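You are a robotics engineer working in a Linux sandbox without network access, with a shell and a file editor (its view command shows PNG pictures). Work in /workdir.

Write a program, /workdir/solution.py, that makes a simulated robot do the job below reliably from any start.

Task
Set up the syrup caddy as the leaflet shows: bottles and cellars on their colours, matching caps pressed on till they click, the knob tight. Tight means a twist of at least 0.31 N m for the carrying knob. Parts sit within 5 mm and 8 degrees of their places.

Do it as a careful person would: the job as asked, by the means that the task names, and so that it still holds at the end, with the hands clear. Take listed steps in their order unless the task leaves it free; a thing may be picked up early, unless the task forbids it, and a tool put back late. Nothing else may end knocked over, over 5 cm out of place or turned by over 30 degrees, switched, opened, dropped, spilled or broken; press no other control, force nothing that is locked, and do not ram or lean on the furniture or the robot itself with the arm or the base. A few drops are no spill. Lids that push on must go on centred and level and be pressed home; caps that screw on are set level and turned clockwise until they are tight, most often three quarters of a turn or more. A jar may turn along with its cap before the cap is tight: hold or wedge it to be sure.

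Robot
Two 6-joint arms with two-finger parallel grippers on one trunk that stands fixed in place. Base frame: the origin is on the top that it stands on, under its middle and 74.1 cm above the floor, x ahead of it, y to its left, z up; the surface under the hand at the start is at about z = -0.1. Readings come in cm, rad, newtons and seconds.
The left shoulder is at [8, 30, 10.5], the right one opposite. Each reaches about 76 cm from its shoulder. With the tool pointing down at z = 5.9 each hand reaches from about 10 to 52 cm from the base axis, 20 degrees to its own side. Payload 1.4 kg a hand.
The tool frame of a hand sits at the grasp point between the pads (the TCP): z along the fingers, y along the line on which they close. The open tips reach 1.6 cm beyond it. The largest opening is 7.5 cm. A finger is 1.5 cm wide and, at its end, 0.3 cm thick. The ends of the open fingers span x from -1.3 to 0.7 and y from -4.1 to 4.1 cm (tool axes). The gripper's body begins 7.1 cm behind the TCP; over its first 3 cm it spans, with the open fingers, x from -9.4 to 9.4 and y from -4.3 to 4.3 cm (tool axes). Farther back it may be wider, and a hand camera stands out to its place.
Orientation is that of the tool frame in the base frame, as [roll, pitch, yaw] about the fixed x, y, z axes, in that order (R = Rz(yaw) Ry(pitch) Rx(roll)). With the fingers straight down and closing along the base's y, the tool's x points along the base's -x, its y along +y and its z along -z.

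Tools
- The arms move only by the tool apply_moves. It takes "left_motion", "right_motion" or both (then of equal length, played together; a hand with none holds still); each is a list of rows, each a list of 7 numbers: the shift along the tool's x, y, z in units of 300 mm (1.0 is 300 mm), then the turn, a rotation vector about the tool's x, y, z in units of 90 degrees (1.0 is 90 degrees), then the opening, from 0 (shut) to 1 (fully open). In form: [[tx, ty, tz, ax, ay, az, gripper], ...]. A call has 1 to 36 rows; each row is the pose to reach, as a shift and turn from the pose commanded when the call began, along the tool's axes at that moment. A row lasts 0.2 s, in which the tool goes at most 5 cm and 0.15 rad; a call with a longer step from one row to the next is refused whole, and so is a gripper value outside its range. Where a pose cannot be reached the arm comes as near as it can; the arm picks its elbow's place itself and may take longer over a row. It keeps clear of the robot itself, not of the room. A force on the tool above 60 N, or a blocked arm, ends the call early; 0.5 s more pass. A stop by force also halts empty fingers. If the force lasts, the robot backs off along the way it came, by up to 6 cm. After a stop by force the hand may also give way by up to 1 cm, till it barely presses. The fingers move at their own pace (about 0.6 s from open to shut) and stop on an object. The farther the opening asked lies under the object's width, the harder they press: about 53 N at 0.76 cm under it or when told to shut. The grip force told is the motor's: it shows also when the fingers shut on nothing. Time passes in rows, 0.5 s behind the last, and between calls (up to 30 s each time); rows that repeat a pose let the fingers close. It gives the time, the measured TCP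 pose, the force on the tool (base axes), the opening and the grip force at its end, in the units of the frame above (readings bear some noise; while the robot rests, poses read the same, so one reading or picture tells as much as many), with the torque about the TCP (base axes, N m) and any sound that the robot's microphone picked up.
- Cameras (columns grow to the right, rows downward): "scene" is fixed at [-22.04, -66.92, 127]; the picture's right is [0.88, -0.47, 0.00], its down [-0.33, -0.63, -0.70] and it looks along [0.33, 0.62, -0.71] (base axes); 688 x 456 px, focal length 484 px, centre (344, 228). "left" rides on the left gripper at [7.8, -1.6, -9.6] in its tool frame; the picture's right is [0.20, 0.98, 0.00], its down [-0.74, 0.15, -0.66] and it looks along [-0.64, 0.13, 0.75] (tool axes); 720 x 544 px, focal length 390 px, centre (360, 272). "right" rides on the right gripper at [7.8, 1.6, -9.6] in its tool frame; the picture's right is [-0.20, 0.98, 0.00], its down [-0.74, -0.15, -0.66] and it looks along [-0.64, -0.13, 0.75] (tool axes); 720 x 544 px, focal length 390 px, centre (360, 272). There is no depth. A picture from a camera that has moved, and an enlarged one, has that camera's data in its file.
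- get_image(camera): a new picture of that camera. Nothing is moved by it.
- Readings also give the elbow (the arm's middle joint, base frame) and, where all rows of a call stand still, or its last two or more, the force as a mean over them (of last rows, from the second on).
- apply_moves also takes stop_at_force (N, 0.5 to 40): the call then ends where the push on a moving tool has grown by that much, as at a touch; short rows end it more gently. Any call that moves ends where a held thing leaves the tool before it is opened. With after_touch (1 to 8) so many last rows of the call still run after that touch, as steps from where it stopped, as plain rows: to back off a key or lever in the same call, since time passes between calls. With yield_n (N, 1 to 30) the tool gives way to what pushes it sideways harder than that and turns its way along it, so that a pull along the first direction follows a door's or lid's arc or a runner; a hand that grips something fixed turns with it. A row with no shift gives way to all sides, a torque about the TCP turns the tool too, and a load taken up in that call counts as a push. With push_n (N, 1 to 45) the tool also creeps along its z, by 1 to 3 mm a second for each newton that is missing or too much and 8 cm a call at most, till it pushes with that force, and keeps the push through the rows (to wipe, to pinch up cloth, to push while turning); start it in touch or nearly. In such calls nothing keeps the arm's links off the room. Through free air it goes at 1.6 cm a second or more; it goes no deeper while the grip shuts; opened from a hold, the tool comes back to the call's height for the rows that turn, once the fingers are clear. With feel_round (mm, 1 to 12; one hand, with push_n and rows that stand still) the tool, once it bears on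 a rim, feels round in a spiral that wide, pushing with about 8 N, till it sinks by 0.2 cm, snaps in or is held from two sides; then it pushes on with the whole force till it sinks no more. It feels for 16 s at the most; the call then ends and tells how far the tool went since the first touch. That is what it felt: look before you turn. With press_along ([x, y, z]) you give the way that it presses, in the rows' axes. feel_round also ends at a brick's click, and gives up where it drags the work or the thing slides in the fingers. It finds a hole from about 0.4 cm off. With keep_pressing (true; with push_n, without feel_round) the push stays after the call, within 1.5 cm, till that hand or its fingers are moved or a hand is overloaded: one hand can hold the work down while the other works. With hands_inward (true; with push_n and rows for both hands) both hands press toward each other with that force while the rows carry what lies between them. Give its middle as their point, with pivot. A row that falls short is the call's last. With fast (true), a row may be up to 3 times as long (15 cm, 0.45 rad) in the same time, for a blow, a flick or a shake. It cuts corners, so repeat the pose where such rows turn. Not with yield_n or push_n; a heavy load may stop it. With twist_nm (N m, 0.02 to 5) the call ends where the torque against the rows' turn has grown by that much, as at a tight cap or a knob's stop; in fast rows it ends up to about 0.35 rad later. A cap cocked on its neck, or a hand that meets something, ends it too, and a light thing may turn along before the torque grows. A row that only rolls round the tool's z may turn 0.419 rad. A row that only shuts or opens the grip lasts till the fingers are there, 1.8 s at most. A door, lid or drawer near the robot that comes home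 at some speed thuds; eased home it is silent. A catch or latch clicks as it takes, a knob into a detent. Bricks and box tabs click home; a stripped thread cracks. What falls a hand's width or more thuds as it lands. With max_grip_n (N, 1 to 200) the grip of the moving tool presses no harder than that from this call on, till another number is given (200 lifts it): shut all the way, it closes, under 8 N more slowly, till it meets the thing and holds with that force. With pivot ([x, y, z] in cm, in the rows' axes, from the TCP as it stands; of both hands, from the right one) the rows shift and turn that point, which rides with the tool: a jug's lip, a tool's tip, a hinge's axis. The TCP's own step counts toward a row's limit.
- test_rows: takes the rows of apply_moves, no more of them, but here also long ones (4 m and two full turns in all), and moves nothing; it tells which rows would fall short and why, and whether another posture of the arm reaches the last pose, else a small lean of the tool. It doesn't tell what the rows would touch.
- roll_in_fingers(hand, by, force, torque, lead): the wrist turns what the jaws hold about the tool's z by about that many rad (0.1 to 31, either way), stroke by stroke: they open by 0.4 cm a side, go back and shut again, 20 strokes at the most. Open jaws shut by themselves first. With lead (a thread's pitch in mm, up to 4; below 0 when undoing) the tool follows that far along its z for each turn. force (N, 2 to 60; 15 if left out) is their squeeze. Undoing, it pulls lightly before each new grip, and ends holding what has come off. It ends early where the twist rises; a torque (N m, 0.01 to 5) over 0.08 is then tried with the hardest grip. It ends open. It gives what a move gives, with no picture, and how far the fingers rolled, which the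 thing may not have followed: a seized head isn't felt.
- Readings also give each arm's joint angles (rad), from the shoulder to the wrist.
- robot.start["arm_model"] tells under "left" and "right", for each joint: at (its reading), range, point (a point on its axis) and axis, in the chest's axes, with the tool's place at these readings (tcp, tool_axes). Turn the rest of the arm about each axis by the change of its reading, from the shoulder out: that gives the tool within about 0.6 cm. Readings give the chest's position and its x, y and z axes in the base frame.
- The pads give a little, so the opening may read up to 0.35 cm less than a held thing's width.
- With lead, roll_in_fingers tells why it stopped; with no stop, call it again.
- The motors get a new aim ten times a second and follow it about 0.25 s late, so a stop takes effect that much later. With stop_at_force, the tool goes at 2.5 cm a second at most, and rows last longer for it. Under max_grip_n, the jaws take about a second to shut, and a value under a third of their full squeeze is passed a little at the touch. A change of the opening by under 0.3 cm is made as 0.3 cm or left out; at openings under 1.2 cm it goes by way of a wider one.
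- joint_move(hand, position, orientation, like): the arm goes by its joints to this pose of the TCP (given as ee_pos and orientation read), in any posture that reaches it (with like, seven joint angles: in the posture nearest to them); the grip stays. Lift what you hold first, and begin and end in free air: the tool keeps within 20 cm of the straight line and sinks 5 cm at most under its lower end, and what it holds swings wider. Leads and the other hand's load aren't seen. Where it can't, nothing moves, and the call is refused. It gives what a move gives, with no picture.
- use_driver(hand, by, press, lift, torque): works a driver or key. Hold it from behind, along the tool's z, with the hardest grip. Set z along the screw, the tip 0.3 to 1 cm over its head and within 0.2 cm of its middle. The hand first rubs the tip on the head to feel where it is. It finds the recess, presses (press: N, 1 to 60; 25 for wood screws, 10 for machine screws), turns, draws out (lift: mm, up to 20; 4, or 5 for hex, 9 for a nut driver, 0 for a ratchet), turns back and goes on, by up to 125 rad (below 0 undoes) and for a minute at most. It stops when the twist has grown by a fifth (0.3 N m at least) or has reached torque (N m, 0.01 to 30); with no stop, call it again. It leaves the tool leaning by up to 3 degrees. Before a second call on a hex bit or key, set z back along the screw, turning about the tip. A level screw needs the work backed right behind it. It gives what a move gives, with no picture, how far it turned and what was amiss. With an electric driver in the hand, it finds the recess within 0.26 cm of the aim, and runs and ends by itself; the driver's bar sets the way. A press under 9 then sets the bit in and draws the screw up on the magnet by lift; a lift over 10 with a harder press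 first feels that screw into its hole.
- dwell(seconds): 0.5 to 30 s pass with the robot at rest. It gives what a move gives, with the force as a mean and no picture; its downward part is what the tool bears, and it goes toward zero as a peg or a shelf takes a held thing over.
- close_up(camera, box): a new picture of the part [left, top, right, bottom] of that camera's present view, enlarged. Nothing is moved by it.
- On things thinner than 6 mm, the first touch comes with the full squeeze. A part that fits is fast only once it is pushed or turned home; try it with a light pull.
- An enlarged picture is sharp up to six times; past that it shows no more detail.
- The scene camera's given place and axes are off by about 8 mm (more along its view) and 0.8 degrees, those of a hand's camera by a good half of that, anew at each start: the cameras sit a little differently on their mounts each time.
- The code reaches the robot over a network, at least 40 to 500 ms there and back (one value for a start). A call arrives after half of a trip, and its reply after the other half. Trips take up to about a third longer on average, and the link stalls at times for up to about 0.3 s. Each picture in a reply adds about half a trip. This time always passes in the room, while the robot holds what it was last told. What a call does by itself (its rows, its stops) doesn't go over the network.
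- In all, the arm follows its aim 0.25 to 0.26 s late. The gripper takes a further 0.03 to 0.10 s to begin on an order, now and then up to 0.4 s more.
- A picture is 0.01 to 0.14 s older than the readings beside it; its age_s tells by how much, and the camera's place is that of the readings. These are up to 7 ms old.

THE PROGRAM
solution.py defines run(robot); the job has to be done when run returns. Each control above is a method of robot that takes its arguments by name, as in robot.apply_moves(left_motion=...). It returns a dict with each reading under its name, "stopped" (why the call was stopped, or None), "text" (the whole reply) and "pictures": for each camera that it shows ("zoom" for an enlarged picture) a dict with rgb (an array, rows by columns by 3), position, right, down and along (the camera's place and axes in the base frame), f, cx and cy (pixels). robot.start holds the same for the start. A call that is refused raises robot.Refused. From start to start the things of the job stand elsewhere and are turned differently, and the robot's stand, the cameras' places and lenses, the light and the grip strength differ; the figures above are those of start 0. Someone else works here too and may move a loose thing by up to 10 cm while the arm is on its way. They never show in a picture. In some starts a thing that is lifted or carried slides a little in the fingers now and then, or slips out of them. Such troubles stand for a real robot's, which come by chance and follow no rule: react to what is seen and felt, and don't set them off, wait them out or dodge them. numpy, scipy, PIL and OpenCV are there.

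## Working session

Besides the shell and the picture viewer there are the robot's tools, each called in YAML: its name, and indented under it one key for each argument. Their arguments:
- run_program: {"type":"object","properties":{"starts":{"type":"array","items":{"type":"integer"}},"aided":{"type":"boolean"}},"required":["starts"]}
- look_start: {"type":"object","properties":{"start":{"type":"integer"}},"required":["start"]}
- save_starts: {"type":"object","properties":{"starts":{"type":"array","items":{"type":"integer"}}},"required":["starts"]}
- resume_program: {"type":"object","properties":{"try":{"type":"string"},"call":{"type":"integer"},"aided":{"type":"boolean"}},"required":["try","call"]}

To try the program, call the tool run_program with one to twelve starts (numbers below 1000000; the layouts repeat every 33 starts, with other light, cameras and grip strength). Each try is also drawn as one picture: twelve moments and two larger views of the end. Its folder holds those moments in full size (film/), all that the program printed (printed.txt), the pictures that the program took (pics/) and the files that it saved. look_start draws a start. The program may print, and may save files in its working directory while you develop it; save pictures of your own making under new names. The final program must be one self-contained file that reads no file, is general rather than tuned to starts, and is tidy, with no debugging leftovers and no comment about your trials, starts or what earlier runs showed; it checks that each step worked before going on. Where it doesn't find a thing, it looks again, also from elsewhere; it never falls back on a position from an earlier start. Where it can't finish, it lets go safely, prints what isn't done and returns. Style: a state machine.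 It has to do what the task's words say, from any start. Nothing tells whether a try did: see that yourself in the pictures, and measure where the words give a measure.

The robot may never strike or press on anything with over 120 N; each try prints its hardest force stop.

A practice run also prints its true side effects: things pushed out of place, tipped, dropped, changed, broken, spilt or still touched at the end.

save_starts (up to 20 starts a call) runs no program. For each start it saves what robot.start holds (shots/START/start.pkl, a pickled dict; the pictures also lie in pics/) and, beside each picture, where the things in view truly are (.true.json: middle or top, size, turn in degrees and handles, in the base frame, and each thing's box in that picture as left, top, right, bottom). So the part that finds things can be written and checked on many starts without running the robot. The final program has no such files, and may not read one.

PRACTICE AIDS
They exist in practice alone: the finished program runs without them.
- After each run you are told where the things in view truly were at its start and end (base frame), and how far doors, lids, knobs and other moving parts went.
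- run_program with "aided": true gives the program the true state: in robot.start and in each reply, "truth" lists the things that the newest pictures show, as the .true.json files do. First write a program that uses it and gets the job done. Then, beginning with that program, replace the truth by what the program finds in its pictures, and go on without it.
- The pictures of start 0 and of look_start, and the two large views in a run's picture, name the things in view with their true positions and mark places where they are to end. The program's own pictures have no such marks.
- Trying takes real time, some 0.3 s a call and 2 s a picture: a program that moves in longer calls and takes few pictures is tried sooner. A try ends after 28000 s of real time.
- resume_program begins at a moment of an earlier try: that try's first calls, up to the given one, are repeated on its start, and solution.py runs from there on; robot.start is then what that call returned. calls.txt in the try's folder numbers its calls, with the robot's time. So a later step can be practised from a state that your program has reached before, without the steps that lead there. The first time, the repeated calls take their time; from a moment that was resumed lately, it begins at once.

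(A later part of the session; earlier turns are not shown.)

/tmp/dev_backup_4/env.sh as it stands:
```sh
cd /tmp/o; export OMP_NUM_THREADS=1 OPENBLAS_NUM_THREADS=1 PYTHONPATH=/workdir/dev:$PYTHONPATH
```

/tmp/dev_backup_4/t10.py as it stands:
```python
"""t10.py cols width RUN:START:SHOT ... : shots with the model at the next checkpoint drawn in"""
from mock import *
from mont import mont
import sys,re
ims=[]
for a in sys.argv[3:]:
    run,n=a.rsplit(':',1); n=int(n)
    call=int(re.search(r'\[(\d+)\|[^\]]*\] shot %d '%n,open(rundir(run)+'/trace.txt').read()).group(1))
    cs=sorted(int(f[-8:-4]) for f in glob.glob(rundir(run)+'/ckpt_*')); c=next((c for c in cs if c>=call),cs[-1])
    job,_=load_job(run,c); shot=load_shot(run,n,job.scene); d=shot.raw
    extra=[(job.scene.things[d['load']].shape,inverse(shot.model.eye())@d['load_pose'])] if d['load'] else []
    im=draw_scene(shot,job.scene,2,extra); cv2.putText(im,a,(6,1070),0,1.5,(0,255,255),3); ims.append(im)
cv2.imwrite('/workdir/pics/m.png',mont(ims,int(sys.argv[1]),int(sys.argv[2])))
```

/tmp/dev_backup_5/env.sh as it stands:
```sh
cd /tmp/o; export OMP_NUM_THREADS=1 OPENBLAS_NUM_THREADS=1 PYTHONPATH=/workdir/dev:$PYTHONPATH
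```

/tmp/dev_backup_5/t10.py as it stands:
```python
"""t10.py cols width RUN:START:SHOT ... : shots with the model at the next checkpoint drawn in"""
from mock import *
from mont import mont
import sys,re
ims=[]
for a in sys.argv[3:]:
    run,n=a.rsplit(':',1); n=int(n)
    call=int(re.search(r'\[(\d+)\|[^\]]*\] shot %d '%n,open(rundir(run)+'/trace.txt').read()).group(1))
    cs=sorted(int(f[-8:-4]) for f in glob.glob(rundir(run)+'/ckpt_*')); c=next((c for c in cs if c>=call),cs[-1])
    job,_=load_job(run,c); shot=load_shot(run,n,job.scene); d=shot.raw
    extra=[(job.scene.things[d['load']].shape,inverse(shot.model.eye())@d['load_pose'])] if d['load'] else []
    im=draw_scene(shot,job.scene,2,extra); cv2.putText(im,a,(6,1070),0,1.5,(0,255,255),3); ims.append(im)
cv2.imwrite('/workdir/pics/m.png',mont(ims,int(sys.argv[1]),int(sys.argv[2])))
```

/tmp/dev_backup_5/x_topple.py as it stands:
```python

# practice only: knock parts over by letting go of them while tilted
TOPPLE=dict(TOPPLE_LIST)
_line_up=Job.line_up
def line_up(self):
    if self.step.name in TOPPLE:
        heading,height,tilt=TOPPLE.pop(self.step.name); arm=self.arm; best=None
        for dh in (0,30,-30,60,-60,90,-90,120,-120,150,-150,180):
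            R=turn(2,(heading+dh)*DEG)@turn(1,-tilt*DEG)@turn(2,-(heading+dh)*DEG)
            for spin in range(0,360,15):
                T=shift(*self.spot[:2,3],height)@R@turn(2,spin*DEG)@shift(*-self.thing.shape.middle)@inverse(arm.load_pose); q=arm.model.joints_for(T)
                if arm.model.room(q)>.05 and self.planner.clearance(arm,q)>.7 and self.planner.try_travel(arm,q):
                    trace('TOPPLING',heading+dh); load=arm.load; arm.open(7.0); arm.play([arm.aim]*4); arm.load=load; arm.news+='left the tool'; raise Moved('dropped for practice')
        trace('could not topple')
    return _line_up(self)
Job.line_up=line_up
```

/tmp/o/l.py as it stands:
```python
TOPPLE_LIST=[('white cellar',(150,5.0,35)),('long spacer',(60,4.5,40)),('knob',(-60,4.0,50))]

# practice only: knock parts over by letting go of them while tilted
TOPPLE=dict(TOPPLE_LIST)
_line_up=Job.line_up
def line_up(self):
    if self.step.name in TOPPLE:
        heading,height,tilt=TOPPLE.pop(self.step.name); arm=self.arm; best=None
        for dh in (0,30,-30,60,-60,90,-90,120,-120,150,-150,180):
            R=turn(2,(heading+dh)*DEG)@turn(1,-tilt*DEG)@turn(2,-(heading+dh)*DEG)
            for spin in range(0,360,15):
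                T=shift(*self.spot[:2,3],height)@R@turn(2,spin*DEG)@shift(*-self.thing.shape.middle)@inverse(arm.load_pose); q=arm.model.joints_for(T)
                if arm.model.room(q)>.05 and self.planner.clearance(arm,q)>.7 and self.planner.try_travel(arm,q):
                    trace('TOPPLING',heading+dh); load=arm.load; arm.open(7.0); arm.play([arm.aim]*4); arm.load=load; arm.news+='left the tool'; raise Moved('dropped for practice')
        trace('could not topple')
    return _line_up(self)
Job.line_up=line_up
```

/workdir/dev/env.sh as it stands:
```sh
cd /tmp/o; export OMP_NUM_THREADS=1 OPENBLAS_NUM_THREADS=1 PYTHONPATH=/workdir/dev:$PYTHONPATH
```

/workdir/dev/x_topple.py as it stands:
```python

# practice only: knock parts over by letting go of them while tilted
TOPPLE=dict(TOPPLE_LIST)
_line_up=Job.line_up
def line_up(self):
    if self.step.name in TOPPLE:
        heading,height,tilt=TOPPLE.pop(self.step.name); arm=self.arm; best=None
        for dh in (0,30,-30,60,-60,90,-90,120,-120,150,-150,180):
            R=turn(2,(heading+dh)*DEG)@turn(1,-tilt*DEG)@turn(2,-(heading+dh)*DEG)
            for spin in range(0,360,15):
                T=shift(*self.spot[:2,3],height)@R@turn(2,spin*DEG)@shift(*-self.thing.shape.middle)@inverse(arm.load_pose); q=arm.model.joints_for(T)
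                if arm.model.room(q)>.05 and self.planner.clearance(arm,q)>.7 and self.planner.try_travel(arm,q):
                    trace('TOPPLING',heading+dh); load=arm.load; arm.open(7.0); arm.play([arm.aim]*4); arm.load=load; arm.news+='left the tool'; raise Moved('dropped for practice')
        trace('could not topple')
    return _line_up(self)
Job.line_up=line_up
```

```bash
cd /workdir/dev; cat p7_job.py
```

```text
from p6_plan import *  # DEV


# ----------------------------------------------------------------- the job

class Job:
    """A state machine: each state is a method that returns the next state."""

    GRIP, HARDEST = 30.0, 200.0     # limits of the grip, N
    PATIENCE = 9                    # setbacks that one part may cause
    TABLE = np.array([(x, y, 4.5) for x in np.arange(10, 60, 3) for y in np.arange(-60, 57, 3)])

    def __init__(self, robot):
        self.robot, self.scene = robot, Scene(robot.start)
        self.arms = [Arm(robot, hand, self.scene.calibration.models[hand]) for hand in HANDS]
        self.planner = Planner(self.scene, self.arms, robot.start)
        self.calibrated = []                    # the arms whose errors are known
        self.shots = []                         # shots of the table that have yet to be searched
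        self.step, self.grasp = None, None
        self.spot = None                        # where the part in hand can be set down
        self.target = None                      # the tool's pose with that part seated
        self.idle_twists = [0.08]               # what the twist reads while the knob turns freely
        self.setbacks = collections.Counter()

    def work(self, state):
        while state:
            checkpoint(self, state.__name__)  # DEV
            if STOP in (state.__name__, self.step and self.step.name): return  # DEV
            try:
                state = state()
            except (Trouble, self.robot.Refused) as trouble:
                print("%s: %s" % (state.__name__, trouble))
                trace("TROUBLE", state.__name__, trouble, self.step and true_of(self.step.name))  # DEV
                self.setbacks[self.step] += 1
                if self.grasp and not isinstance(trouble, Moved):
                    self.planner.failed[self.step.name].append(self.grasp)
                state = self.recover if self.setbacks[self.step] < self.PATIENCE + 3 else self.report

    @property
    def thing(self):
        return self.scene.things[self.step.name]

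    @property
    def arm(self):
        return self.grasp.arm

    def seat(self, step):
        return self.scene.things[step.mate].pose @ step.seat

    def undone(self):
        things = self.scene.things
        return [step for step in STEPS if not things[step.name].placed or step.finish and not things[step.name].fastened]

    def take_turn(self, arm):
        """Give the room to this arm."""
        for other in self.arms:
            if other is not arm or arm.astray:
                self.planner.park(other)
        return arm

    # ----- finding things

    def begin(self):
        """Raise the hands over all that stands on the table, and draw them back."""
        for arm in self.arms:
            raised = shift(*arm.chain.foot) @ turn(2, arm.aim[0]) @ shift(25, 0, 23) @ hand_turn(0, 25 * DEG)
            posture = arm.chain.solve(raised)
            arm.move([posture, posture * (0, 1, 1, 1, 1, 1)], 4.0)
            arm.restate_aim()
            self.planner.park(arm)
        return self.calibrate

    def scan(self, arm, centre, width, shots):
        """One more shot of the table round a point, of the part that the shots have shown least."""
        weights = np.exp(-0.5 * (((self.TABLE[:, :2] - centre) / width) ** 2).sum(1))
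        for shot in shots:
            weights *= 1 - 0.6 * self.planner.sight(arm, shot.camera()[None], self.TABLE, 27)[0]
        wanted = weights > 0.02 * weights.max()
        return self.planner.look(self.take_turn(arm), self.TABLE[wanted], weights[wanted], 27, shots[-3:])

    def view(self, arm, things, distance, earlier):
        """A shot of these things, from another side than the earlier shots."""
        points = np.vstack([apply(thing.pose, np.vstack(thing.shape.edges)[::3, :3]) for thing in things])
        return self.planner.look(self.take_turn(arm), points, np.ones(len(points)), distance, earlier)

    def calibrate(self):
        """An arm finds the caddy's base and views it from several sides, which shows the arm's errors."""
        caddy, arm = self.scene.caddy, self.arms[len(self.calibrated)]
        shots, sighted = [], 0
        while sighted < 5:
            if len(shots) > 14:
                raise Trouble("the caddy's base was not found")
            if caddy.mark and (sighted == len(shots) or len(shots) % 2):
                shots.append(self.view(arm, [caddy], 26, shots))
            else:
                shots.append(self.scan(arm, caddy.pose[:2, 3] if caddy.mark else (30, 0), (8, 11), shots))
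            sighted += self.scene.sight_caddy(shots[-1])
        tray = []
        for _ in range(5):
            tray.append(self.scan(arm, caddy.pose[:2, 3] + (7, 25 * np.sign(arm.chain.foot[1])), (10, 8), tray))
        self.shots += shots + tray
        self.calibrated.append(arm)
        return self.survey if self.calibrated == self.arms else self.calibrate

    def look_round(self, centre, width):
        """Three more shots round a point, by the nearest empty hand."""
        arm = min(self.arms, key=lambda arm: np.linalg.norm(arm.chain.foot[:2] - centre) + 45 * bool(arm.load))
        for _ in range(3):
            self.shots.append(self.scan(arm, centre, width, self.shots))
            self.scene.observe(self.shots[-1])

    def haunt(self, thing, afield):
        """Where to look for a thing: where it was last, or else where the others of its tray have stood."""
        if thing.last_seen is not None and not afield:
            return tuple(thing.last_seen[:2, 3])
        company = [other.pose[:2, 3] for other in self.scene.resting() if other.rim == thing.rim]
        return tuple(np.mean(self.planner.footprints.get(thing.rim) or company or [self.scene.caddy.pose[:2, 3]], 0))

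    def search(self):
        """Search the shots for all that is not known; look again, and farther afield, for the rest."""
        scene = self.scene
        for shot in self.shots:
            if not shot.sightings:
                scene.observe(shot)
        for radius, width in ((0, 6), (14, 9), (20, 13), (30, 20), (30, None)):
            if self.shots and scene.adrift:
                scene.find_assembly(self.shots)
            if self.shots:
                scene.search_table(scene.missing(), self.shots)
            for thing in scene.missing():
                if thing.last_seen is not None:
                    scene.find_toppled(thing, self.shots, radius)
            centres = {self.haunt(thing, width == 13) for thing in scene.missing()}
            centres |= {tuple(scene.caddy.pose[:2, 3])} if scene.adrift else set()
            if not centres or width is None:
                break
            for centre in centres:
                self.look_round(centre, width)
        self.shots = []
        for thing in scene.things.values():  # DEV
            if thing.last_seen is not None or not self.step: trace("  at", thing.name, thing.mark and np.r_[thing.pose[:3, 3], yaw_of(thing.pose) / DEG], true_of(thing.name))  # DEV
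        self.planner.fence()
        if scene.adrift:
            raise Trouble("the caddy was not found again")

    def survey(self):
        self.search()
        return self.line_up if self.grasp and self.arm.load else self.next_step

    # ----- moving a part to its seat

    def next_step(self):
        self.step, self.grasp = next(iter(self.undone()), None), None
        return self.pick if self.step else self.finish

    def holds(self):
        return -0.4 < self.arm.width() - self.grasp.width < 0.1 and self.arm.width() > 0.12

    def aim_at_part(self):
        """Look at the part to be taken; gives its pose."""
        shot = self.arm.shoot()
        fits = self.scene.observe(shot)
        trace("hover", self.thing in fits and (fits[self.thing].seen, float(fits[self.thing].quality)), small_vector(shot.slip))  # DEV
        if not self.scene.review(fits, self.thing):
            raise Moved("things are not where they were")
        return shot.correction() @ self.thing.pose

    def pick(self):
        """Look at the part from above, take it and lift it."""
        thing = self.thing
        if not thing.mark:
            raise Trouble("the %s was not found" % thing.name)
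        grasp = self.grasp = self.planner.plan(self.step, thing)
        trace("grasp", grasp.note, grasp.relay is not None and grasp.relay[:2, 3])  # DEV
        arm = self.take_turn(grasp.arm)
        arm.opening = grasp.width + SLACK
        T = thing.pose @ grasp.taking
        heights = np.linspace(max(grasp.clear, 13 - T[2, 3]), grasp.clear, 8)
        postures = arm.model.joints_for(shift(z=heights) @ T)
        k = np.argmax(np.r_[arm.model.room(postures[:-1]) > 0.03, True])
        self.planner.travel(arm, postures[k])
        pose, height = self.aim_at_part(), heights[k]
        if height > grasp.clear + 1.5:
            arm.move(arm.line(pose @ grasp.taking, height, grasp.clear), 1.5)
            pose, height = self.aim_at_part(), grasp.clear
        T = pose @ grasp.taking
        arm.move(arm.line(T, height, 0), 1.5)
        arm.settle(T, PAD, 0.2, 2)
        arm.news = ""
        arm.grip(grasp.width, self.GRIP)
        trace("gripped", arm.width(), grasp.width, arm.reply[arm.hand + "_grasp_force"], arm.miss(T, PAD))  # DEV
        if not self.holds():
            thing.lose(pose)
            raise Trouble("the fingers did not get the %s" % thing.name)
        if thing.placed:
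            self.target = shift(z=self.seat(self.step)[2, 3] - thing.pose[2, 3]) @ T
            return self.fastening()
        thing.mark, thing.held = None, True
        arm.load, arm.load_pose = thing, inverse(arm.tool()) @ pose
        self.spot = pose if grasp.relay is None else grasp.relay @ grasp.setting @ inverse(grasp.taking)
        stop = self.planner.rise(arm, 11, 2.0)
        if stop:
            raise Trouble(stop)
        return self.line_up if grasp.relay is None else self.set_down

    def aim_at_seat(self):
        """Look at the part in the fingers and at its seat; gives the tool's pose with the part seated."""
        arm, thing = self.arm, self.thing
        shot = arm.shoot()
        fit = self.scene.find_load(shot, thing, arm.load_pose)
        if not self.holds() or fit and fit.quality < 0.25:
            raise Trouble("the %s does not sit in the fingers as it should" % thing.name)
        if fit:
            arm.load_pose = arm.model.eye() @ fit.pose
        in_view = inverse(arm.model.eye()) @ arm.load_pose
        if not self.scene.review(self.scene.follow(shot, [(thing.shape, in_view, 0.1)])):
            raise Moved("the caddy is not where it was")
        arm.load_pose = arm.model.eye() @ in_view
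        return shot.correction() @ self.seated_tool()

    def seated_tool(self):
        return self.seat(self.step) @ self.grasp.setting @ inverse(self.grasp.taking) @ inverse(self.arm.load_pose)

    def line_up(self):
        """Carry the part over its seat and bring it in line by sight."""
        arm, hover = self.arm, shift(z=self.step.mouth + HOVER)
        self.take_turn(arm)
        self.planner.travel(arm, arm.model.joints_for(hover @ self.seated_tool()))
        self.target = self.aim_at_seat()
        arm.settle(hover @ self.target, arm.load_pose[:3, 3], 0.1, 2)
        self.target = self.aim_at_seat()
        return self.insert

    def dab(self, seated, point):
        """Dab the part down lightly, along a spiral if need be, till this point of it has passed the gate.

        Gives the shift on the level at which it did, and by how much the joints trail their aim there."""
        arm, step = self.arm, self.step
        for k in range(8 + 6 * min(self.setbacks[step], 3)):
            aside = shift(*0.8 * step.play * np.sqrt(k) * np.array([np.cos(2.4 * k), np.sin(2.4 * k)]))
            T = aside @ seated
            arm.settle(shift(z=step.gate + 0.35) @ T, point, step.play / 2, 3)
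            before = arm.miss(seated, point)  # DEV
            lag = arm.lag()
            arm.move(arm.line(T, step.gate + 0.35, step.gate - 0.6) + lag, 0.25)
            trace("peck", k, aside[:2, 3], before - UP * step.gate, arm.miss(seated, point) - UP * step.gate, arm.force())  # DEV
            if arm.miss(T, point)[2] < step.gate - 0.3:
                return aside, lag
        raise Trouble("the %s does not go in" % step.name)

    def corner_first(self):
        """Put one corner of the sign into the slot, slide it to the slot's end and stand the sign upright there."""
        arm, step = self.arm, self.step

        def leaning(side, lean, inward):
            corner = self.target @ arm.load_pose @ shift(x=side * self.thing.shape.high[0])
            return corner @ shift(x=-side * inward) @ turn(1, side * lean) @ inverse(corner) @ self.target

        def ease(side):
            q = arm.line(leaning(side, SIGN_LEAN, 0.0), step.gate + 1, step.gate - 0.6)
            return min(self.planner.clearance(arm, q, self.grasp.width).min(), 20 * arm.model.room(q).min())

        side = max((-1, 1), key=ease)
        trace("corner", side, ease(1), ease(-1))  # DEV
        aside, lag = self.dab(leaning(side, SIGN_LEAN, 0.5), apply(arm.load_pose, (side * self.thing.shape.high[0], 0, 0)))
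        poses = leaning(side, SIGN_LEAN * np.array([1, 0.5, 0, 0]), np.array([-0.45, -0.45, -0.45, 0]))
        arm.move(arm.model.joints_for(shift(z=step.gate - 0.6) @ aside @ poses) + lag, 0.4)
        trace("stood", arm.miss(self.target, arm.load_pose[:3, 3]) - UP * step.gate, arm.force())  # DEV
        return aside, lag

    def insert(self):
        """Get the part through its gate and lower it."""
        arm, step, foot = self.arm, self.step, self.arm.load_pose[:3, 3]
        aside, lag = self.corner_first() if step.name == "sign" else self.dab(self.target, foot)
        self.target = aside @ self.target
        arm.move(arm.line(self.target, step.gate - 0.6, self.grasp.slide) + lag, 0.8)
        trace("down", self.grasp.slide, arm.miss(self.target, foot), arm.force())  # DEV
        height = max(arm.miss(self.target, foot)[2], 0.0)
        if height > min(self.grasp.slide + 1.8, step.gate - 0.6) and not step.finish:
            raise Trouble("the %s jams on its way in" % step.name)
        self.thing.rests_at(shift(z=height * bool(step.finish)) @ self.seat(step), 0.1, 1.5, (0.1, 0.7))
        self.thing.placed, self.thing.fastened, arm.load = True, False, None
        return self.fastening()

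    def fastening(self):
        return {"screw": self.screw, "press": self.press, None: self.release}[self.step.finish]

    def arc(self, start, end, height):
        """The joint angles that turn the knob clockwise between two angles, so far over its seat."""
        axis = shift(*apply(self.target, PAD))
        turns = turn(2, -np.linspace(start, end, 9))
        return self.arm.model.joints_for(shift(z=height) @ axis @ turns @ inverse(axis) @ self.target)

    def slacken(self, height):
        """Stop twisting and pressing the knob; gives the angle that the hand has got to."""
        angle = -yaw_of(self.arm.tool() @ inverse(self.target))
        self.arm.move(self.arc(angle, angle, height), 1.0)
        return angle

    def centre_on_knob(self):
        """The caddy may creep while the knob is turned: keep the axis of the strokes on the knob."""
        shot, knob = self.arm.shoot(), self.thing
        fit = self.scene.match(shot, knob, knob.pose, spread((0.5, 0.5, 0.15), 0.7), 1.0)
        if fit and fit.quality > Scene.GOOD:
            place = apply(shot.camera() @ fit.pose @ self.grasp.taking, PAD)[:2]
            trace("centre", fit.seen, float(fit.quality), place - apply(self.target, PAD)[:2], place - apply(self.arm.tool(), PAD)[:2], (shot.camera() @ fit.pose - knob.pose)[2, 3], true_of("caddy"))  # DEV
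            self.target = shift(*place - apply(self.target, PAD)[:2]) @ self.target
            self.scene.unsettle(motion=shift(*place - knob.pose[:2, 3]))
        else: trace("centre failed", fit and (fit.seen, fit.quality))  # DEV

    def regrip(self, angle, height, look=True):
        """Let go of the knob, turn the hand back from this angle and take hold again with the hardest grip."""
        self.arm.open(self.grasp.width + SLACK)
        self.arm.move(self.arc(angle, 0, height), 4.0)
        if look:
            self.centre_on_knob()
            self.arm.move(self.arc(0, 0, height), 1.0)
        self.arm.grip(self.grasp.width, self.HARDEST)
        if not self.holds():
            self.scene.adrift = True
            raise Trouble("the fingers did not get the knob")

    def twist(self):
        """The twist on the knob, without what the joints' friction adds to it."""
        return self.arm.twist() - np.median(self.idle_twists)

    def screw(self):
        """Run the knob down its thread, stroke by stroke, and feel for the moment when it bears on the spacer."""
        arm, knob = self.arm, self.thing
        height = knob.pose[2, 3] - self.seat(self.step)[2, 3]
        arm.grip(self.grasp.width, self.HARDEST)
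        for stroke in range(48):
            angles = np.linspace(0, STROKE, 2 if height > 0.22 else 5)
            for start, end in zip(angles, angles[1:]):
                arm.move(arm.pressing(self.arc(start, end, height), 2.0), 3.5)
                trace("stroke", self.twist() < 0.17, height, arm.miss(self.target, PAD), arm.twist(), arm.force(), arm.width())  # DEV
                if self.twist() > 0.17:
                    self.regrip(self.slacken(height), height)
                    return self.tighten
                self.idle_twists.append(arm.twist())
            height = max(height - THREAD_PITCH * STROKE / (2 * np.pi), 0.0)
            knob.rests_at(shift(z=height) @ self.seat(self.step), 0.1, 1.5, (0.1, 0.7))
            self.regrip(STROKE, height, look=stroke % 3 == 0)
        raise Trouble("the knob does not get tight")

    def tighten(self):
        """Turn the knob on in small steps, pressing the caddy onto the table, till the twist is well over the mark."""
        arm, twists, best = self.arm, [0.0], 0.0
        height = self.thing.pose[2, 3] - self.seat(self.step)[2, 3]
        push = (9.0, 18.0, 3.0)[self.setbacks[self.step] % 3]
        angles = np.linspace(0, STROKE, 21)
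        for start, end in zip(angles, angles[1:]):
            arm.move(arm.pressing(self.arc(start, end, height), push), 0.5)
            twists.append(self.twist())
            trace("tighten", end / DEG, twists[-1], arm.miss(self.target, PAD), arm.force(), arm.lag()[3:] / DEG, arm.width())  # DEV
            best = max(best, np.mean(twists[-2:]))
            if best > TIGHT + 0.19 or len(twists) > 7 and sum(twists[-3:]) < sum(twists[-6:-3]) + 0.15:
                break
        angle = self.slacken(height)
        if best < 0.12:
            self.regrip(angle, height)
            return self.screw
        if best < TIGHT + 0.07:
            raise Trouble("the knob took only %.2f N m" % best)
        print("The knob is tight: %.2f N m." % best)
        self.thing.fastened = True
        return self.release

    def bear_down(self, T):
        """Press straight down at this pose, harder and harder; True once the cap has clicked."""
        arm, posture = self.arm, self.arm.model.joints_for(T)
        for force in (12, 20, 27, 34, 42, 49):
            stop = arm.play(arm.rows(arm.pressing([posture], force), 0.5))
            trace("press", force, arm.miss(T, PAD), small_vector(arm.tool() @ inverse(T))[3:] / DEG, arm.force(), arm.width())  # DEV
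            if arm.clicked():
                break
            if stop:
                raise Trouble(stop)
        arm.play(arm.rows([posture], 1.0))
        return arm.clicked()

    def press(self):
        """Press the cap home as it is held or, if the pads slide, with the fingertips on its top."""
        arm, cap = self.arm, self.thing
        arm.grip(self.grasp.width, self.HARDEST)
        cap.fastened = self.bear_down(self.target)
        if not cap.fastened:
            on_top = shift(z=1.75 - apply(self.grasp.taking, PAD)[2]) @ self.target @ shift(z=PAD[2] - FINGER[0][0])
            arm.open(self.grasp.width + SLACK)
            arm.move(arm.line(on_top, 0.8, 0.8), 1.0)
            arm.open(2.2)
            arm.settle(shift(z=0.3) @ on_top, PAD, 0.1, 2)
            cap.fastened = self.bear_down(on_top)
            self.planner.rise(arm, 0.8)
        if not cap.fastened:
            cap.placed = self.setbacks[self.step] % 2 == 0  # by turns: press it again, or take it off and start anew
            raise Trouble("the %s did not click" % cap.name)
        cap.rests_at(self.seat(self.step), 0.1, 1.5, (0.1, 0.7))
        return self.release

    def let_go(self):
        arm = self.arm
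        arm.open(self.grasp.width + SLACK)
        over_post = np.linalg.norm((arm.tool() - self.scene.caddy.pose)[:2, 3]) < 2.5
        self.planner.rise(arm, max(self.grasp.clear, POST_TOP + 4.5 - arm.tool()[2, 3] if over_post else 0))

    def release(self):
        self.let_go()
        self.scene.unsettle()
        if self.step.finish == "screw":     # the caddy may have turned along with the knob
            self.scene.adrift = True
            self.search()
        return self.check

    def check(self):
        """See that the part sits on its seat, from another side if need be."""
        thing, shots, qualities = self.thing, [self.arm.shoot()], []
        while True:
            fits = self.scene.follow(shots[-1])
            offset = inverse(self.seat(self.step)) @ thing.pose
            trace("check", thing in fits and (fits[thing].seen, float(fits[thing].quality)), offset[:3, 3], lean_of(offset) / DEG, true_of(thing.name), true_of("caddy"))  # DEV
            if not self.scene.review(fits):
                raise Moved("the caddy is not where it was")
            qualities += [fits[thing].quality] if thing in fits else []
            shown = max(qualities, default=0.4) > (Scene.GOOD if len(shots) < 4 else 0.35)
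            if shown and np.linalg.norm(offset[:3, 3]) < 0.45 and lean_of(offset) < 7 * DEG:
                return self.next_step
            if len(shots) == 4:
                thing.lose(thing.pose)
                raise Trouble("the %s is not on its seat" % thing.name)
            shots.append(self.view(self.arm, [thing], 16, shots))

    # ----- setbacks and the end

    def set_down(self):
        """Stand the part in the fingers on a free spot."""
        arm, thing = self.take_turn(self.arm), self.thing
        T = self.spot @ inverse(arm.load_pose)
        self.planner.travel(arm, arm.line(T, 3, 0)[0])
        arm.move(arm.line(T, 3, -0.2), 0.6)
        thing.rests_at(self.spot if self.grasp.relay is None else self.grasp.relay, 0.5, 3, (0.15, 1.0))
        self.let_go()
        return self.next_step if self.setbacks[self.step] < self.PATIENCE else self.finish

    def recover(self):
        """Get the hand clear, see whether it still holds its part, and go on from there."""
        weary = self.setbacks[self.step] >= self.PATIENCE
        if self.grasp:
            arm = self.arm
            if arm.load and (arm.dropped() or not self.holds()):
                arm.load.lose(arm.tool() @ arm.load_pose)
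                arm.load = None
            if arm.load:
                self.planner.rise(arm, max(POST_TOP + 4.5 - (arm.tool() @ arm.load_pose)[2, 3], 1.0))
            else:
                self.let_go()
                self.grasp = None
        if self.grasp and (weary or self.setbacks[self.step] % 3 == 0):
            return self.set_down
        if weary:
            return self.finish
        self.scene.adrift |= bool(self.grasp) and self.setbacks[self.step] % 3 == 2
        return self.survey if self.calibrated == self.arms else self.calibrate

    def finish(self):
        """Take the hands away."""
        self.grasp = None
        for arm in self.arms:
            self.planner.park(arm)
        return self.report

    def report(self):
        for step in self.undone():
            state = "is not fastened" if self.scene.things[step.name].placed else "is not in its place"
            print("Not done: the %s %s." % (step.name, state))
        if not self.undone():
            print("The caddy is set up.")


def run(robot):
    job = Job(robot)
    job.work(job.begin)
```

```bash
cd /workdir/dev; echo "TOPPLE_LIST=[('green bottle',(0,6,55)),('green cap',(0,4,70)),('blue cap',(90,5,80)),('sign',(0,5,50))]" > /tmp/o/l.py; cat x_topple.py >> /tmp/o/l.py; python build.py dev resume 25:4 399 /tmp/o/l.py; cat tr.sh summ.py; grep -n -i "topp\|TROUBLE" ../runs/029_start4/trace.txt | cut -c1-250
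```

```text
try 025_start4 call 399
2352 lines
#!/bin/bash
# tr.sh RUN START [from-pattern] : filtered trace
f=$(ls /workdir/runs/$(printf %03d $1)_start$2/trace.txt)
sed -n "/${3:-.}/,\$p" $f | grep -v -e '\] shot' -e settle -e 'stroke True' -e '===== \(next\|release\|insert\|check\|line\|press\)' -e 'review \[\]' | sed 's/np.float64//g; s/array//g; s/  */ /g; s/\([0-9]\.[0-9][0-9]\)[0-9]*/\1/g' | cut -c1-${W:-200}
"""summ.py RUN : per-start digest of a batch"""
import sys,glob,re
for d in sorted(glob.glob('/workdir/runs/%03d_start*'%int(sys.argv[1])),key=lambda d:int(d.split('start')[-1])):
    L=[re.sub(r'  +',' ',l.rstrip()).replace('np.float64','').replace('array','') for l in open(d+'/trace.txt')]
    step=None; pecks={}; press={}; tight=[]; out=[]
    for l in L:
        m=re.search(r'===== (\w+) (.*)',l)
        if m: step=''.join(w[:2] for w in m.group(2).split())
        if '] peck' in l: pecks[step]=pecks.get(step,0)+1
        if '] press' in l: press.setdefault(step,[]).append(l.split()[2])
        if '] tighten' in l: tight.append(l.split()[3][1:] if l.split()[3][0]=='0' else '-')
        if 'TROUBLE' in l or 'Error' in l or ('heard' in l and 'snap' not in l): out.append('    '+step+' '+l[:190])
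    print(d.split('/')[-1],L[-1].split()[0],'pecks',{k:v for k,v in pecks.items() if v>1},'press',[v[-1]+'*'*(len(v)>5) for v in press.values()],'tight',' '.join(tight[-16:]))
    n=int(sys.argv[2]) if len(sys.argv)>2 else 6
    for l in out[:n]: print(l)
    if len(out)>n: print('    ... %d more'%(len(out)-n))
3:[127|274|0] toppled black cellar []
8:[134|293|21] toppled black cellar [(0.7, [24.8, 11.4, 1.9], [-1.0, 0.2, 0.0]), (0.69, [24.8, 11.4, 1.8], [-1.0, 0.2, 0.0]), (0.68, [24.7, 11.4, 1.5], [-1.0, 0.2, 0.0]), (0.67, [24.7, 11.4, 1.5], [-1.0, 0.2, 0.0]), (0.63, [24.8, 11.3, 1.4], [-1.0, 0
72:[178|397|31] TOPPLING 150
73:[180|400|31] TROUBLE line_up dropped for practice [23. 19.  0. 63. 90.]
77:[182|402|32] toppled white cellar []
82:[189|421|50] toppled white cellar [(0.83, [19.7, 20.8, 2.5], [0.9, -0.5, -0.0]), (0.83, [19.8, 20.8, 2.4], [0.9, -0.5, -0.0]), (0.81, [19.8, 20.8, 2.4], [0.9, -0.5, 0.0]), (0.8, [19.8, 20.8, 2.3], [0.9, -0.5, 0.0]), (0.79, [19.8, 20.8, 2.3], [0.9,
150:[233|517|57] TOPPLING 60
151:[235|519|57] TROUBLE line_up dropped for practice [ 33.1 -30.5  -0.1 -90.   56. ]
155:[237|523|57] toppled long spacer []
160:[243|536|71] toppled long spacer [(0.77, [29.0, -25.4, 1.9], [-0.6, -0.8, -0.0]), (0.72, [25.4, -30.4, 1.8], [0.6, 0.8, -0.0]), (0.72, [25.4, -30.3, 1.6], [0.6, 0.8, 0.0]), (0.65, [25.4, -30.3, 1.6], [0.6, 0.8, 0.1]), (0.37, [47.1, -29.0, 2.1], [
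226:[283|617|78] TOPPLING -90
227:[285|619|78] TROUBLE line_up dropped for practice [ 28.1 -44.   -0.4 -46.   90. ]
231:[287|623|78] toppled knob []
236:[294|643|106] toppled knob [(0.72, [29.4, -42.7, 2.2], [-0.7, -0.7, 0.0]), (0.72, [29.4, -42.7, 2.2], [-0.7, -0.7, 0.0]), (0.71, [29.4, -42.7, 2.2], [-0.7, -0.7, 0.0]), (0.71, [29.4, -42.7, 2.2], [-0.7, -0.7, 0.0]), (0.7, [29.4, -42.7, 2.2], [-0.
```

resume_program:
  try: "025_start4"
  call: 399
  aided: true

```text
start 4: the program ran to its end; ended at 835 s after 22 calls; force stops 0; side effects: none; picture: runs/030_start4/film.png
truly, at the start (base frame, cm): syrup caddy base middle [26.3, -12.2, 7.1], turned -176.0 degrees; maple syrup bottle middle [39.9, 9.4, 5.0], turned -82.0 degrees; cherry syrup bottle middle [39.7, 22.6, 5.0], turned -79.0 degrees; blueberry syrup bottle middle [38.9, 16.3, 5.0], turned -82.0 degrees; apple syrup bottle middle [32.2, 18.9, 5.0], turned -82.0 degrees; small salt cellar middle [20.7, 20.9, 3.9], turned 113.0 degrees; small pepper cellar middle [22.5, 8.7, 3.9], turned -63.0 degrees; guide plate middle [43.4, -32.5, 2.7], turned -82.0 degrees; short spacer middle [30.1, -24.4, 1.5], turned 32.0 degrees; long spacer middle [33.6, -29.6, 3.3], turned -102.0 degrees; hotcake sign middle [26.9, -39.4, 4.0], turned -82.0 degrees; yellow pour cap middle [26.1, 21.6, 1.9], turned -82.0 degrees; red pour cap middle [28.0, 7.7, 1.9], turned -82.0 degrees; green pour cap middle [33.5, 11.5, 1.9], turned -82.0 degrees; carrying knob middle [30.8, -40.5, 2.2], turned -3.0 degrees; brown drying tray middle [36.7, -33.5, 0.6], turned -82.0 degrees
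truly, at the end (base frame, cm): syrup caddy base middle [26.3, -12.1, 7.1], turned -177.0 degrees; maple syrup bottle middle [39.9, 9.4, 5.0], turned -82.0 degrees; cherry syrup bottle middle [39.7, 22.6, 5.0], turned -79.0 degrees; blueberry syrup bottle middle [39.1, 16.2, 5.0], turned -83.0 degrees; apple syrup bottle middle [32.1, 15.5, 2.5], turned -42.0 degrees; small salt cellar middle [26.0, -7.2, 4.7], turned 41.0 degrees; small pepper cellar middle [26.4, -15.5, 4.7], turned -44.0 degrees; guide plate middle [26.2, -11.3, 5.2], turned 3.0 degrees; long spacer middle [26.3, -11.2, 9.8], turned -84.0 degrees; hotcake sign middle [26.9, -39.4, 4.0], turned -82.0 degrees; yellow pour cap middle [26.1, 21.6, 1.9], turned -82.0 degrees; red pour cap middle [28.0, 7.7, 1.9], turned -82.0 degrees; blue pour cap middle [27.0, 14.7, 1.9], turned -82.0 degrees; green pour cap middle [33.7, 11.3, 1.9], turned -83.0 degrees; carrying knob middle [26.2, -11.3, 14.8], turned 42.0 degrees; red napkin middle [20.9, 41.1, 1.2], its own corners [[16.9, 43.4, -0.1], [14.2, 34.3, 1.1], [21.0, 26.6, 0.0], [31.3, 50.4, -0.1]], 37% lying open
line_up: dropped for practice
pick: no hand can take the green bottle to its place
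pick: no hand can take the green bottle to its place
pick: no hand can take the green bottle to its place
pick: no hand can take the green bottle to its place
pick: no hand can take the green bottle to its place
pick: no hand can take the green bottle to its place
pick: no hand can take the green bottle to its place
pick: no hand can take the green bottle to its place
Not done: the green bottle is not in its place.
Not done: the blue bottle is not in its place.
Not done: the red bottle is not in its place.
Not done: the yellow bottle is not in its place.
Not done: the green cap is not in its place.
Not done: the blue cap is not in its place.
Not done: the red cap is not in its place.
Not done: the yellow cap is not in its place.
Not done: the sign is not in its place.
```

View /workdir/runs/030_start4/film.png

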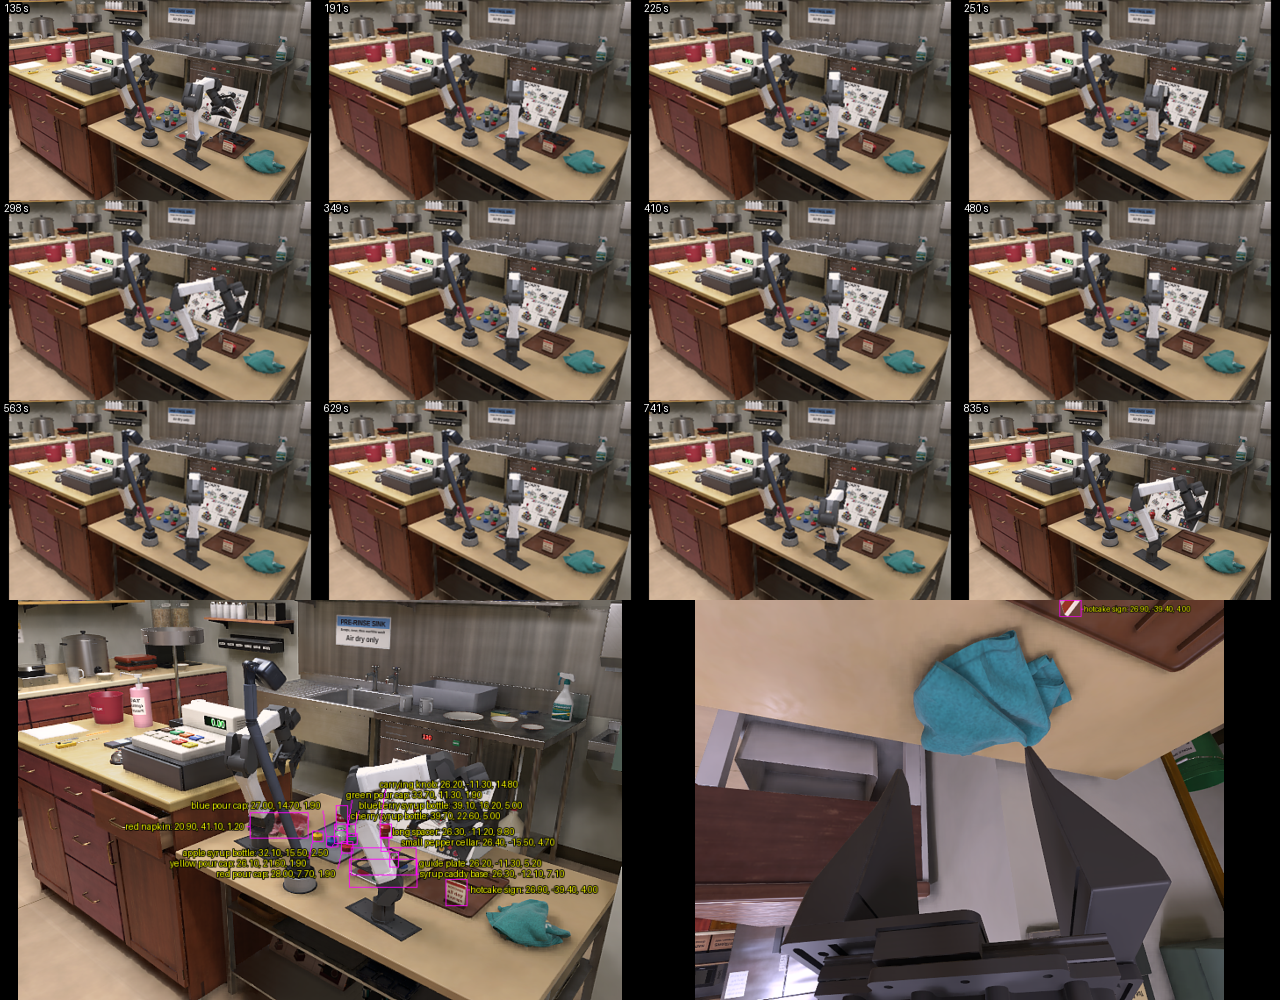

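```bash
cd /workdir/dev; ./tr.sh 30 4 | head -40; ls ../runs/030_start4; cat /tmp/o/pl.py; cat mock.py devtools.py
```

```text
[399|746|1] ===== pick green bottle
[399|746|2] grasp right rank 0 score -0.49 tilt 32 take -0.05 set -0.05 slide 0.0 False
[401|756|3] hover (90, 0.86) [-0.03 0.05 -0.01 -0. -0. -0. ]
[405|763|3] gripped 4.34 4.60 28.20 [-0.13 -0.16 0.26]
[407|771|3] TOPPLING 30
[409|773|3] TROUBLE line_up dropped for practice [ 32.1 15.5 -0.8 -42. 90. ]
[409|773|3] ===== recover green bottle
[411|776|3] ===== survey green bottle
[411|776|3] memory 142.26
[411|776|3] toppled green bottle []
[420|800|6] find green bottle [(0.0, [30.6, 14.2]), (0.0, [32.1, 14.1]), (0.0, [29.9, 15.6]), (0.0, [31.1, 16.8]), (0.0, [49.8, -6.2]), (0.0, [29.4, 4.0]), (0.0, [53.2, -11.9]), (0.0, [51.2, -9.7]), (
[420|800|20] toppled green bottle [(0.74, [35.4, 18.9, 2.3], [-0.7, -0.7, 0.0]), (0.74, [35.4, 18.9, 2.3], [-0.7, -0.7, 0.0]), (0.73, [35.4, 18.8, 2.2], [-0.7, -0.7, 0.0]), (0.72, [35.4, 18.9, 2.4], [
[420|800|20] at green bottle [ 35.41 18.96 2.57 -42.89] [ 32.1 15.5 -0.8 -42. 90. ]
[420|800|20] ===== pick green bottle
[420|800|25] TROUBLE pick no hand can take the green bottle to its place [ 32.1 15.5 -0.8 -42. 90. ]
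[420|800|25] ===== recover green bottle
[420|800|25] ===== survey green bottle
[420|800|25] memory 202.89
[420|800|25] at green bottle [ 35.41 18.96 2.57 -42.89] [ 32.1 15.5 -0.8 -42. 90. ]
[420|800|25] ===== pick green bottle
[420|800|30] TROUBLE pick no hand can take the green bottle to its place [ 32.1 15.5 -0.8 -42. 90. ]
[420|800|30] ===== recover green bottle
[420|800|30] ===== survey green bottle
[420|800|30] memory 202.89
[420|800|30] at green bottle [ 35.41 18.96 2.57 -42.89] [ 32.1 15.5 -0.8 -42. 90. ]
[420|800|30] ===== pick green bottle
[420|800|35] TROUBLE pick no hand can take the green bottle to its place [ 32.1 15.5 -0.8 -42. 90. ]
[420|800|35] ===== recover green bottle
[420|800|35] ===== survey green bottle
[420|800|35] memory 202.89
[420|800|35] at green bottle [ 35.41 18.96 2.57 -42.89] [ 32.1 15.5 -0.8 -42. 90. ]
[420|800|35] ===== pick green bottle
[420|800|41] TROUBLE pick no hand can take the green bottle to its place [ 32.1 15.5 -0.8 -42. 90. ]
[420|800|41] ===== recover green bottle
[420|800|41] ===== survey green bottle
[420|800|41] memory 202.89
[420|800|41] at green bottle [ 35.41 18.96 2.57 -42.89] [ 32.1 15.5 -0.8 -42. 90. ]
[420|800|41] ===== pick green bottle
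[420|800|46] TROUBLE pick no hand can take the green bottle to its place [ 32.1 15.5 -0.8 -42. 90. ]
[420|800|46] ===== recover green bottle
calls.txt
ckpt_0399.pkl
ckpt_0406.pkl
ckpt_0409.pkl
ckpt_0411.pkl
ckpt_0420.pkl
ckpt_0421.pkl
film
film.png
pics
printed.txt
shot_067.pkl
shot_068.pkl
shot_069.pkl
shot_070.pkl
solution.py
trace.txt
from mock import *
import sys
job,_=load_job(sys.argv[1],int(sys.argv[2])); P=job.planner; t=job.scene.things[sys.argv[3]]; st=next(s for s in STEPS if s.name==t.name)
print([s[:3,3] for s in P.free_spots(t)],P.bare[-1:],t.pose)
g0=Planner.grasp
def g(self,step,thing,seat):
    t0=time.time(); r=g0(self,step,thing,seat); print(thing.pose[:3,3],thing.pose[:3,2],'->',seat[:3,3],seat[:3,2],getattr(r,'note',None),'%.1fs'%(time.time()-t0)); return r
Planner.grasp=g
try: print(P.plan(st,t).note)
except Trouble as e: print(e)
"""Offline helpers: a kinematic stand-in for the robot, and loading of saved shots."""
import devtools,builtins,pickle,glob,time
builtins.STOP='-'
from p7_job import *
import p7_job
from common import *
from devtools import NAMES
builtins.checkpoint=lambda job,label: None
class Mock:
    class Refused(Exception): pass
    def __init__(s,n):
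        s.start=start(n); s.cmd={h:read_pose(s.start,h) for h in HANDS}; s.r={k:v for k,v in s.start.items() if k!='pictures'}; s.r['text']=''; s.rows=0; s.calls=0
        s.mount={h:inverse(s.cmd[h])@camera_pose(s.start['pictures'][h]) for h in HANDS}; s.held={h:0 for h in HANDS}
    def reply(s):
        for h in HANDS:
            s.r[h+'_ee_pos']=s.cmd[h][:3,3].tolist(); s.r[h+'_orientation']=Rotation.from_matrix(s.cmd[h][:3,:3]).as_euler('xyz').tolist()
        s.calls+=1; s.r['t']=s.rows*.2+s.calls*.65; return dict(s.r)
    def apply_moves(s,**kw):
        for h in HANDS:
            if h+'_motion' in kw:
                R=np.array(kw[h+'_motion']); assert 1<=len(R)<=36; T=s.cmd[h]@from_vector(R[:,:6]*Arm.ROW_UNITS); A=np.concatenate([s.cmd[h][None],T]); D=to_vector(inverse(A[:-1])@A[1:])
                assert np.linalg.norm(D[:,:3],axis=1).max()<5 and np.linalg.norm(D[:,3:],axis=1).max()<.15,(np.linalg.norm(D[:,3:],axis=1).max())
                s.cmd[h]=T[-1]; s.rows+=len(R); s.r[h+'_gripper_width']=max(R[-1,6]*7.5,s.held[h])
        return s.reply()
    def joint_move(s,hand,position,orientation,like): 
        s.cmd[hand]=read_pose({hand+'_ee_pos':position,hand+'_orientation':orientation},hand); return s.reply()
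    def get_image(s,camera):
        C=s.cmd[camera]@s.mount[camera]
        return {'pictures':{camera:dict(s.start['pictures'][camera],position=C[:3,3],right=C[:3,0],down=C[:3,1],along=C[:3,2])}}
def oracle(job,n):
    devtools._STATE['truth']=truth(n)
    for name,t in job.scene.things.items():
        p=true_of(name)
        if p is not None: t.rests_at(shift(p[0],p[1],t.rest)@turn(2,p[3]*DEG),.1,1)
def rundir(run):
    a,_,b=str(run).partition(':'); return glob.glob('/workdir/runs/%03d_start%s'%(int(a),b or '*'))[0]
def load_job(run,call):
    return devtools.restore(open('%s/ckpt_%04d.pkl'%(rundir(run),call),'rb').read(),None,vars(p7_job))
def load_raw(run,n):
    d=pickle.load(open('%s/shot_%03d.pkl'%(rundir(run),n),'rb')); d['pic']['rgb']=cv2.imdecode(d['pic']['rgb'],1); return d
def load_shot(run,n,scene):
    d=load_raw(run,n); s=Shot(d['pic'],scene.calibration.models[d['hand']],d['aim'],d['width']); s.raw=d; devtools._STATE['truth']=d['truth']; return s
def draw(shot,items,scale=2,blockers=None):
    im=cv2.resize(shot.view.rgb[...,::-1].copy(),None,fx=scale,fy=scale,interpolation=cv2.INTER_CUBIC)
    for shape,pose,col,bl in items:
        rows=shot.view.outline(shape,pose,bl)
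        for u in (shot.view.project(apply(pose,rows[:,:3]))+.5)*scale-.5: cv2.circle(im,tuple(np.round(u*16).astype(int)),18,col,-1,cv2.LINE_AA,4)
    return im
def draw_scene(shot,scene,scale=2,extra=()):
    U=inverse(shot.camera()@shot.slip)
    return draw(shot,[(t.shape,U@t.pose,(255,0,255),scene.blockers(shot,[t],[(e[0],e[1],0) for e in extra])) for t in scene.resting()]+[(e[0],e[1],(0,255,255),[shot.own_hand()]) for e in extra],scale)
# development aids (not part of the final program)
import pickle, time as _time, builtins, io, base64, zlib, copy, sys, os
import numpy as np, cv2
np.set_printoptions(precision=2, suppress=True, linewidth=220)
_LOG=[]; _T0=_time.time(); _STATE={'t':0,'calls':0,'n':0,'truth':{},'file':None,'live':False}
def _fmt(a):
    if isinstance(a,(float,np.floating)): return '%.2f'%a
    return str(a)
def trace(*a):
    line='[%d|%.0f|%.0f] '%(_STATE['calls'],_STATE['t'],_time.process_time())+' '.join(map(_fmt,a))
    if _STATE['live']:
        with open('trace.txt','a') as f: f.write(line+'\n')
    else: print(line)
def heard(arm):
    r=arm.reply; _STATE['t']=r['t']
    extra=[l for l in r['text'].split('\n') if l.strip() and not l.startswith(('left_','right_','chest','t:','stops so far','left joints allow','right joints allow'))]
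    if extra: trace('   heard',extra)
def keep(arm,picture):
    _STATE['n']+=1
    d=dict(hand=arm.hand,aim=arm.aim,width=arm.width(),pic=dict(picture,rgb=cv2.imencode('.png',picture['rgb'])[1]),truth=copy.deepcopy(_STATE['truth']),
           load=arm.load and arm.load.name,load_pose=arm.load_pose,errors=arm.model.errors.copy(),mount=arm.model.mount)
    pickle.dump(d,open('shot_%03d.pkl'%_STATE['n'],'wb')); trace('shot',_STATE['n'],arm.hand)
NAMES={'caddy':'syrup caddy base','yellow bottle':'maple syrup bottle','red bottle':'cherry syrup bottle','blue bottle':'blueberry syrup bottle','green bottle':'apple syrup bottle',
 'white cellar':'small salt cellar','black cellar':'small pepper cellar','guide plate':'guide plate','short spacer':'short spacer','long spacer':'long spacer','sign':'hotcake sign','knob':'carrying knob',
 **{c+' cap':c+' pour cap' for c in('yellow','red','blue','green')}}
def true_of(name):
    t=_STATE['truth'].get(NAMES[name])
    if not t: return None
    p=np.array(t['centre'][:2]+[t['foot_top_z'][0]],float)
    if name=='caddy':
        a=np.radians(t['yaw']); p[:2]-=0.8*np.array([-np.sin(a),np.cos(a)])
    return np.r_[p,t['yaw'],t['tilt']]
class Counting:
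    def __init__(self,robot):
        self._r=robot; self.start=robot.start; self.Refused=robot.Refused; _STATE['live']=True; self._note(robot.start)
    def _note(self,r):
        for t in r.get('truth') or []:
            if 'size' in t: _STATE['truth'][t['name']]=t
    def __getattr__(self,name):
        if name.startswith('_'): raise AttributeError(name)
        def call(**kw):
            _STATE['calls']+=1; r=getattr(self._r,name)(**kw); self._note(r); return r
        return call
class _Pickler(pickle.Pickler):
    def persistent_id(self,o):
        if isinstance(o,Counting): return ('robot',)
        if isinstance(o,type) and _G.get(o.__name__) is o and o.__module__==_G['Job'].__module__: return ('class',o.__name__)
        if type(o).__name__=='View': return ('view',o.f,tuple(o.centre))
        if type(o).__name__=='Step': return ('step',o.name)
        if type(o).__name__=='Shape': return ('shape',self.shapes[id(o)])
def checkpoint(job,label):
    b=io.BytesIO(); p=_Pickler(b); p.shapes={id(t.shape):n for n,t in job.scene.things.items()}
    for arm in job.arms: arm.reply={k:v for k,v in arm.reply.items() if k!='pictures'}
    if label=='next_step':
        for s in job.scene.calibration.shots: s.view=None
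    p.dump((job,label,dict(_STATE))); open('ckpt_%04d.pkl'%_STATE['calls'],'wb').write(b.getvalue()); trace('=====',label,job.step and job.step.name)
    if label in('survey','report'):
        import resource; trace('memory',resource.getrusage(0).ru_maxrss/1024)
def restore(data,robot,g):
    class R: start=None
    shapes={t.name:t.shape for t in g['make_things']()}
    class U(pickle.Unpickler):
        def persistent_load(self,i):
            if i[0]=='robot': return robot
            if i[0]=='class': return g[i[1]]
            if i[0]=='view': return g['View'](dict(rgb=np.zeros((544,720,3),np.uint8),f=i[1],cx=i[2][0]+.5,cy=i[2][1]+.5))
            if i[0]=='step': return next(s for s in g['STEPS'] if s.name==i[1])
            return shapes[i[1]]
    job,label,state=U(io.BytesIO(data)).load(); state.pop('live'); _STATE.update(state)
    job.planner.__dict__.setdefault('barred',{a:[] for a in job.arms})
    if not hasattr(job.planner,'yard'):
        import collections; job.planner.yard=None
        if not hasattr(job.planner,'stands'): job.planner.stands=collections.defaultdict(list); job.planner.trays={}
        if job.planner.footprints: job.planner.fence()
    return job,label
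_G=globals()
for _n in('trace','heard','keep','true_of','checkpoint'): setattr(builtins,_n,globals()[_n])
```

```bash
. /workdir/dev/env.sh; python /tmp/o/pl.py 30:4 420 'green bottle' 2>&1 | cut -c1-220 | head -70; python /workdir/dev/t10.py 3 1500 30:4:68 30:4:69 30:4:70
```

```text
[array([32.46, 18.99,  0.4 ]), array([ 17., -24.,   0.]), array([17.,  0.,  0.]), array([ 17., -28.,   0.]), array([ 20., -24.,   0.])] [array([ 20., -24.,   0.])] [[ 0.73  0.   -0.68 35.41]
 [-0.68  0.   -0.73 18.96]
 [ 0.    1.    0.    2.57]
 [ 0.    0.    0.    1.  ]]
[35.41 18.96  2.57] [-0.68 -0.73  0.  ] -> [32.46 18.99  0.4 ] [0. 0. 1.] None 1.0s
[35.41 18.96  2.57] [-0.68 -0.73  0.  ] -> [ 17. -24.   0.] [0. 0. 1.] None 0.9s
[35.41 18.96  2.57] [-0.68 -0.73  0.  ] -> [17.  0.  0.] [0. 0. 1.] None 0.9s
[35.41 18.96  2.57] [-0.68 -0.73  0.  ] -> [ 17. -28.   0.] [0. 0. 1.] None 0.9s
[35.41 18.96  2.57] [-0.68 -0.73  0.  ] -> [ 20. -24.   0.] [0. 0. 1.] None 0.8s
[35.41 18.96  2.57] [-0.68 -0.73  0.  ] -> [ 21.77 -24.     2.27] [-1.  0.  0.] None 0.4s
[35.41 18.96  2.57] [-0.68 -0.73  0.  ] -> [ 20.38 -27.38   2.27] [-0.71  0.71  0.  ] None 0.4s
[35.41 18.96  2.57] [-0.68 -0.73  0.  ] -> [ 20.38 -24.62   2.27] [-0.71 -0.71  0.  ] None 0.4s
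[35.41 18.96  2.57] [-0.68 -0.73  0.  ] -> [ 17.   -32.77   2.27] [0. 1. 0.] None 0.4s
[35.41 18.96  2.57] [-0.68 -0.73  0.  ] -> [ 17.   -23.23   2.27] [ 0. -1.  0.] None 0.4s
no hand can take the green bottle to its place
```

View /workdir/pics/m.png

```text
read_image /workdir/pics/m.png failed: ret.returncode=1, ret.stderr=b'convert: the picture is 4500x1133 pixels; each side may be at most 4096\n'
```

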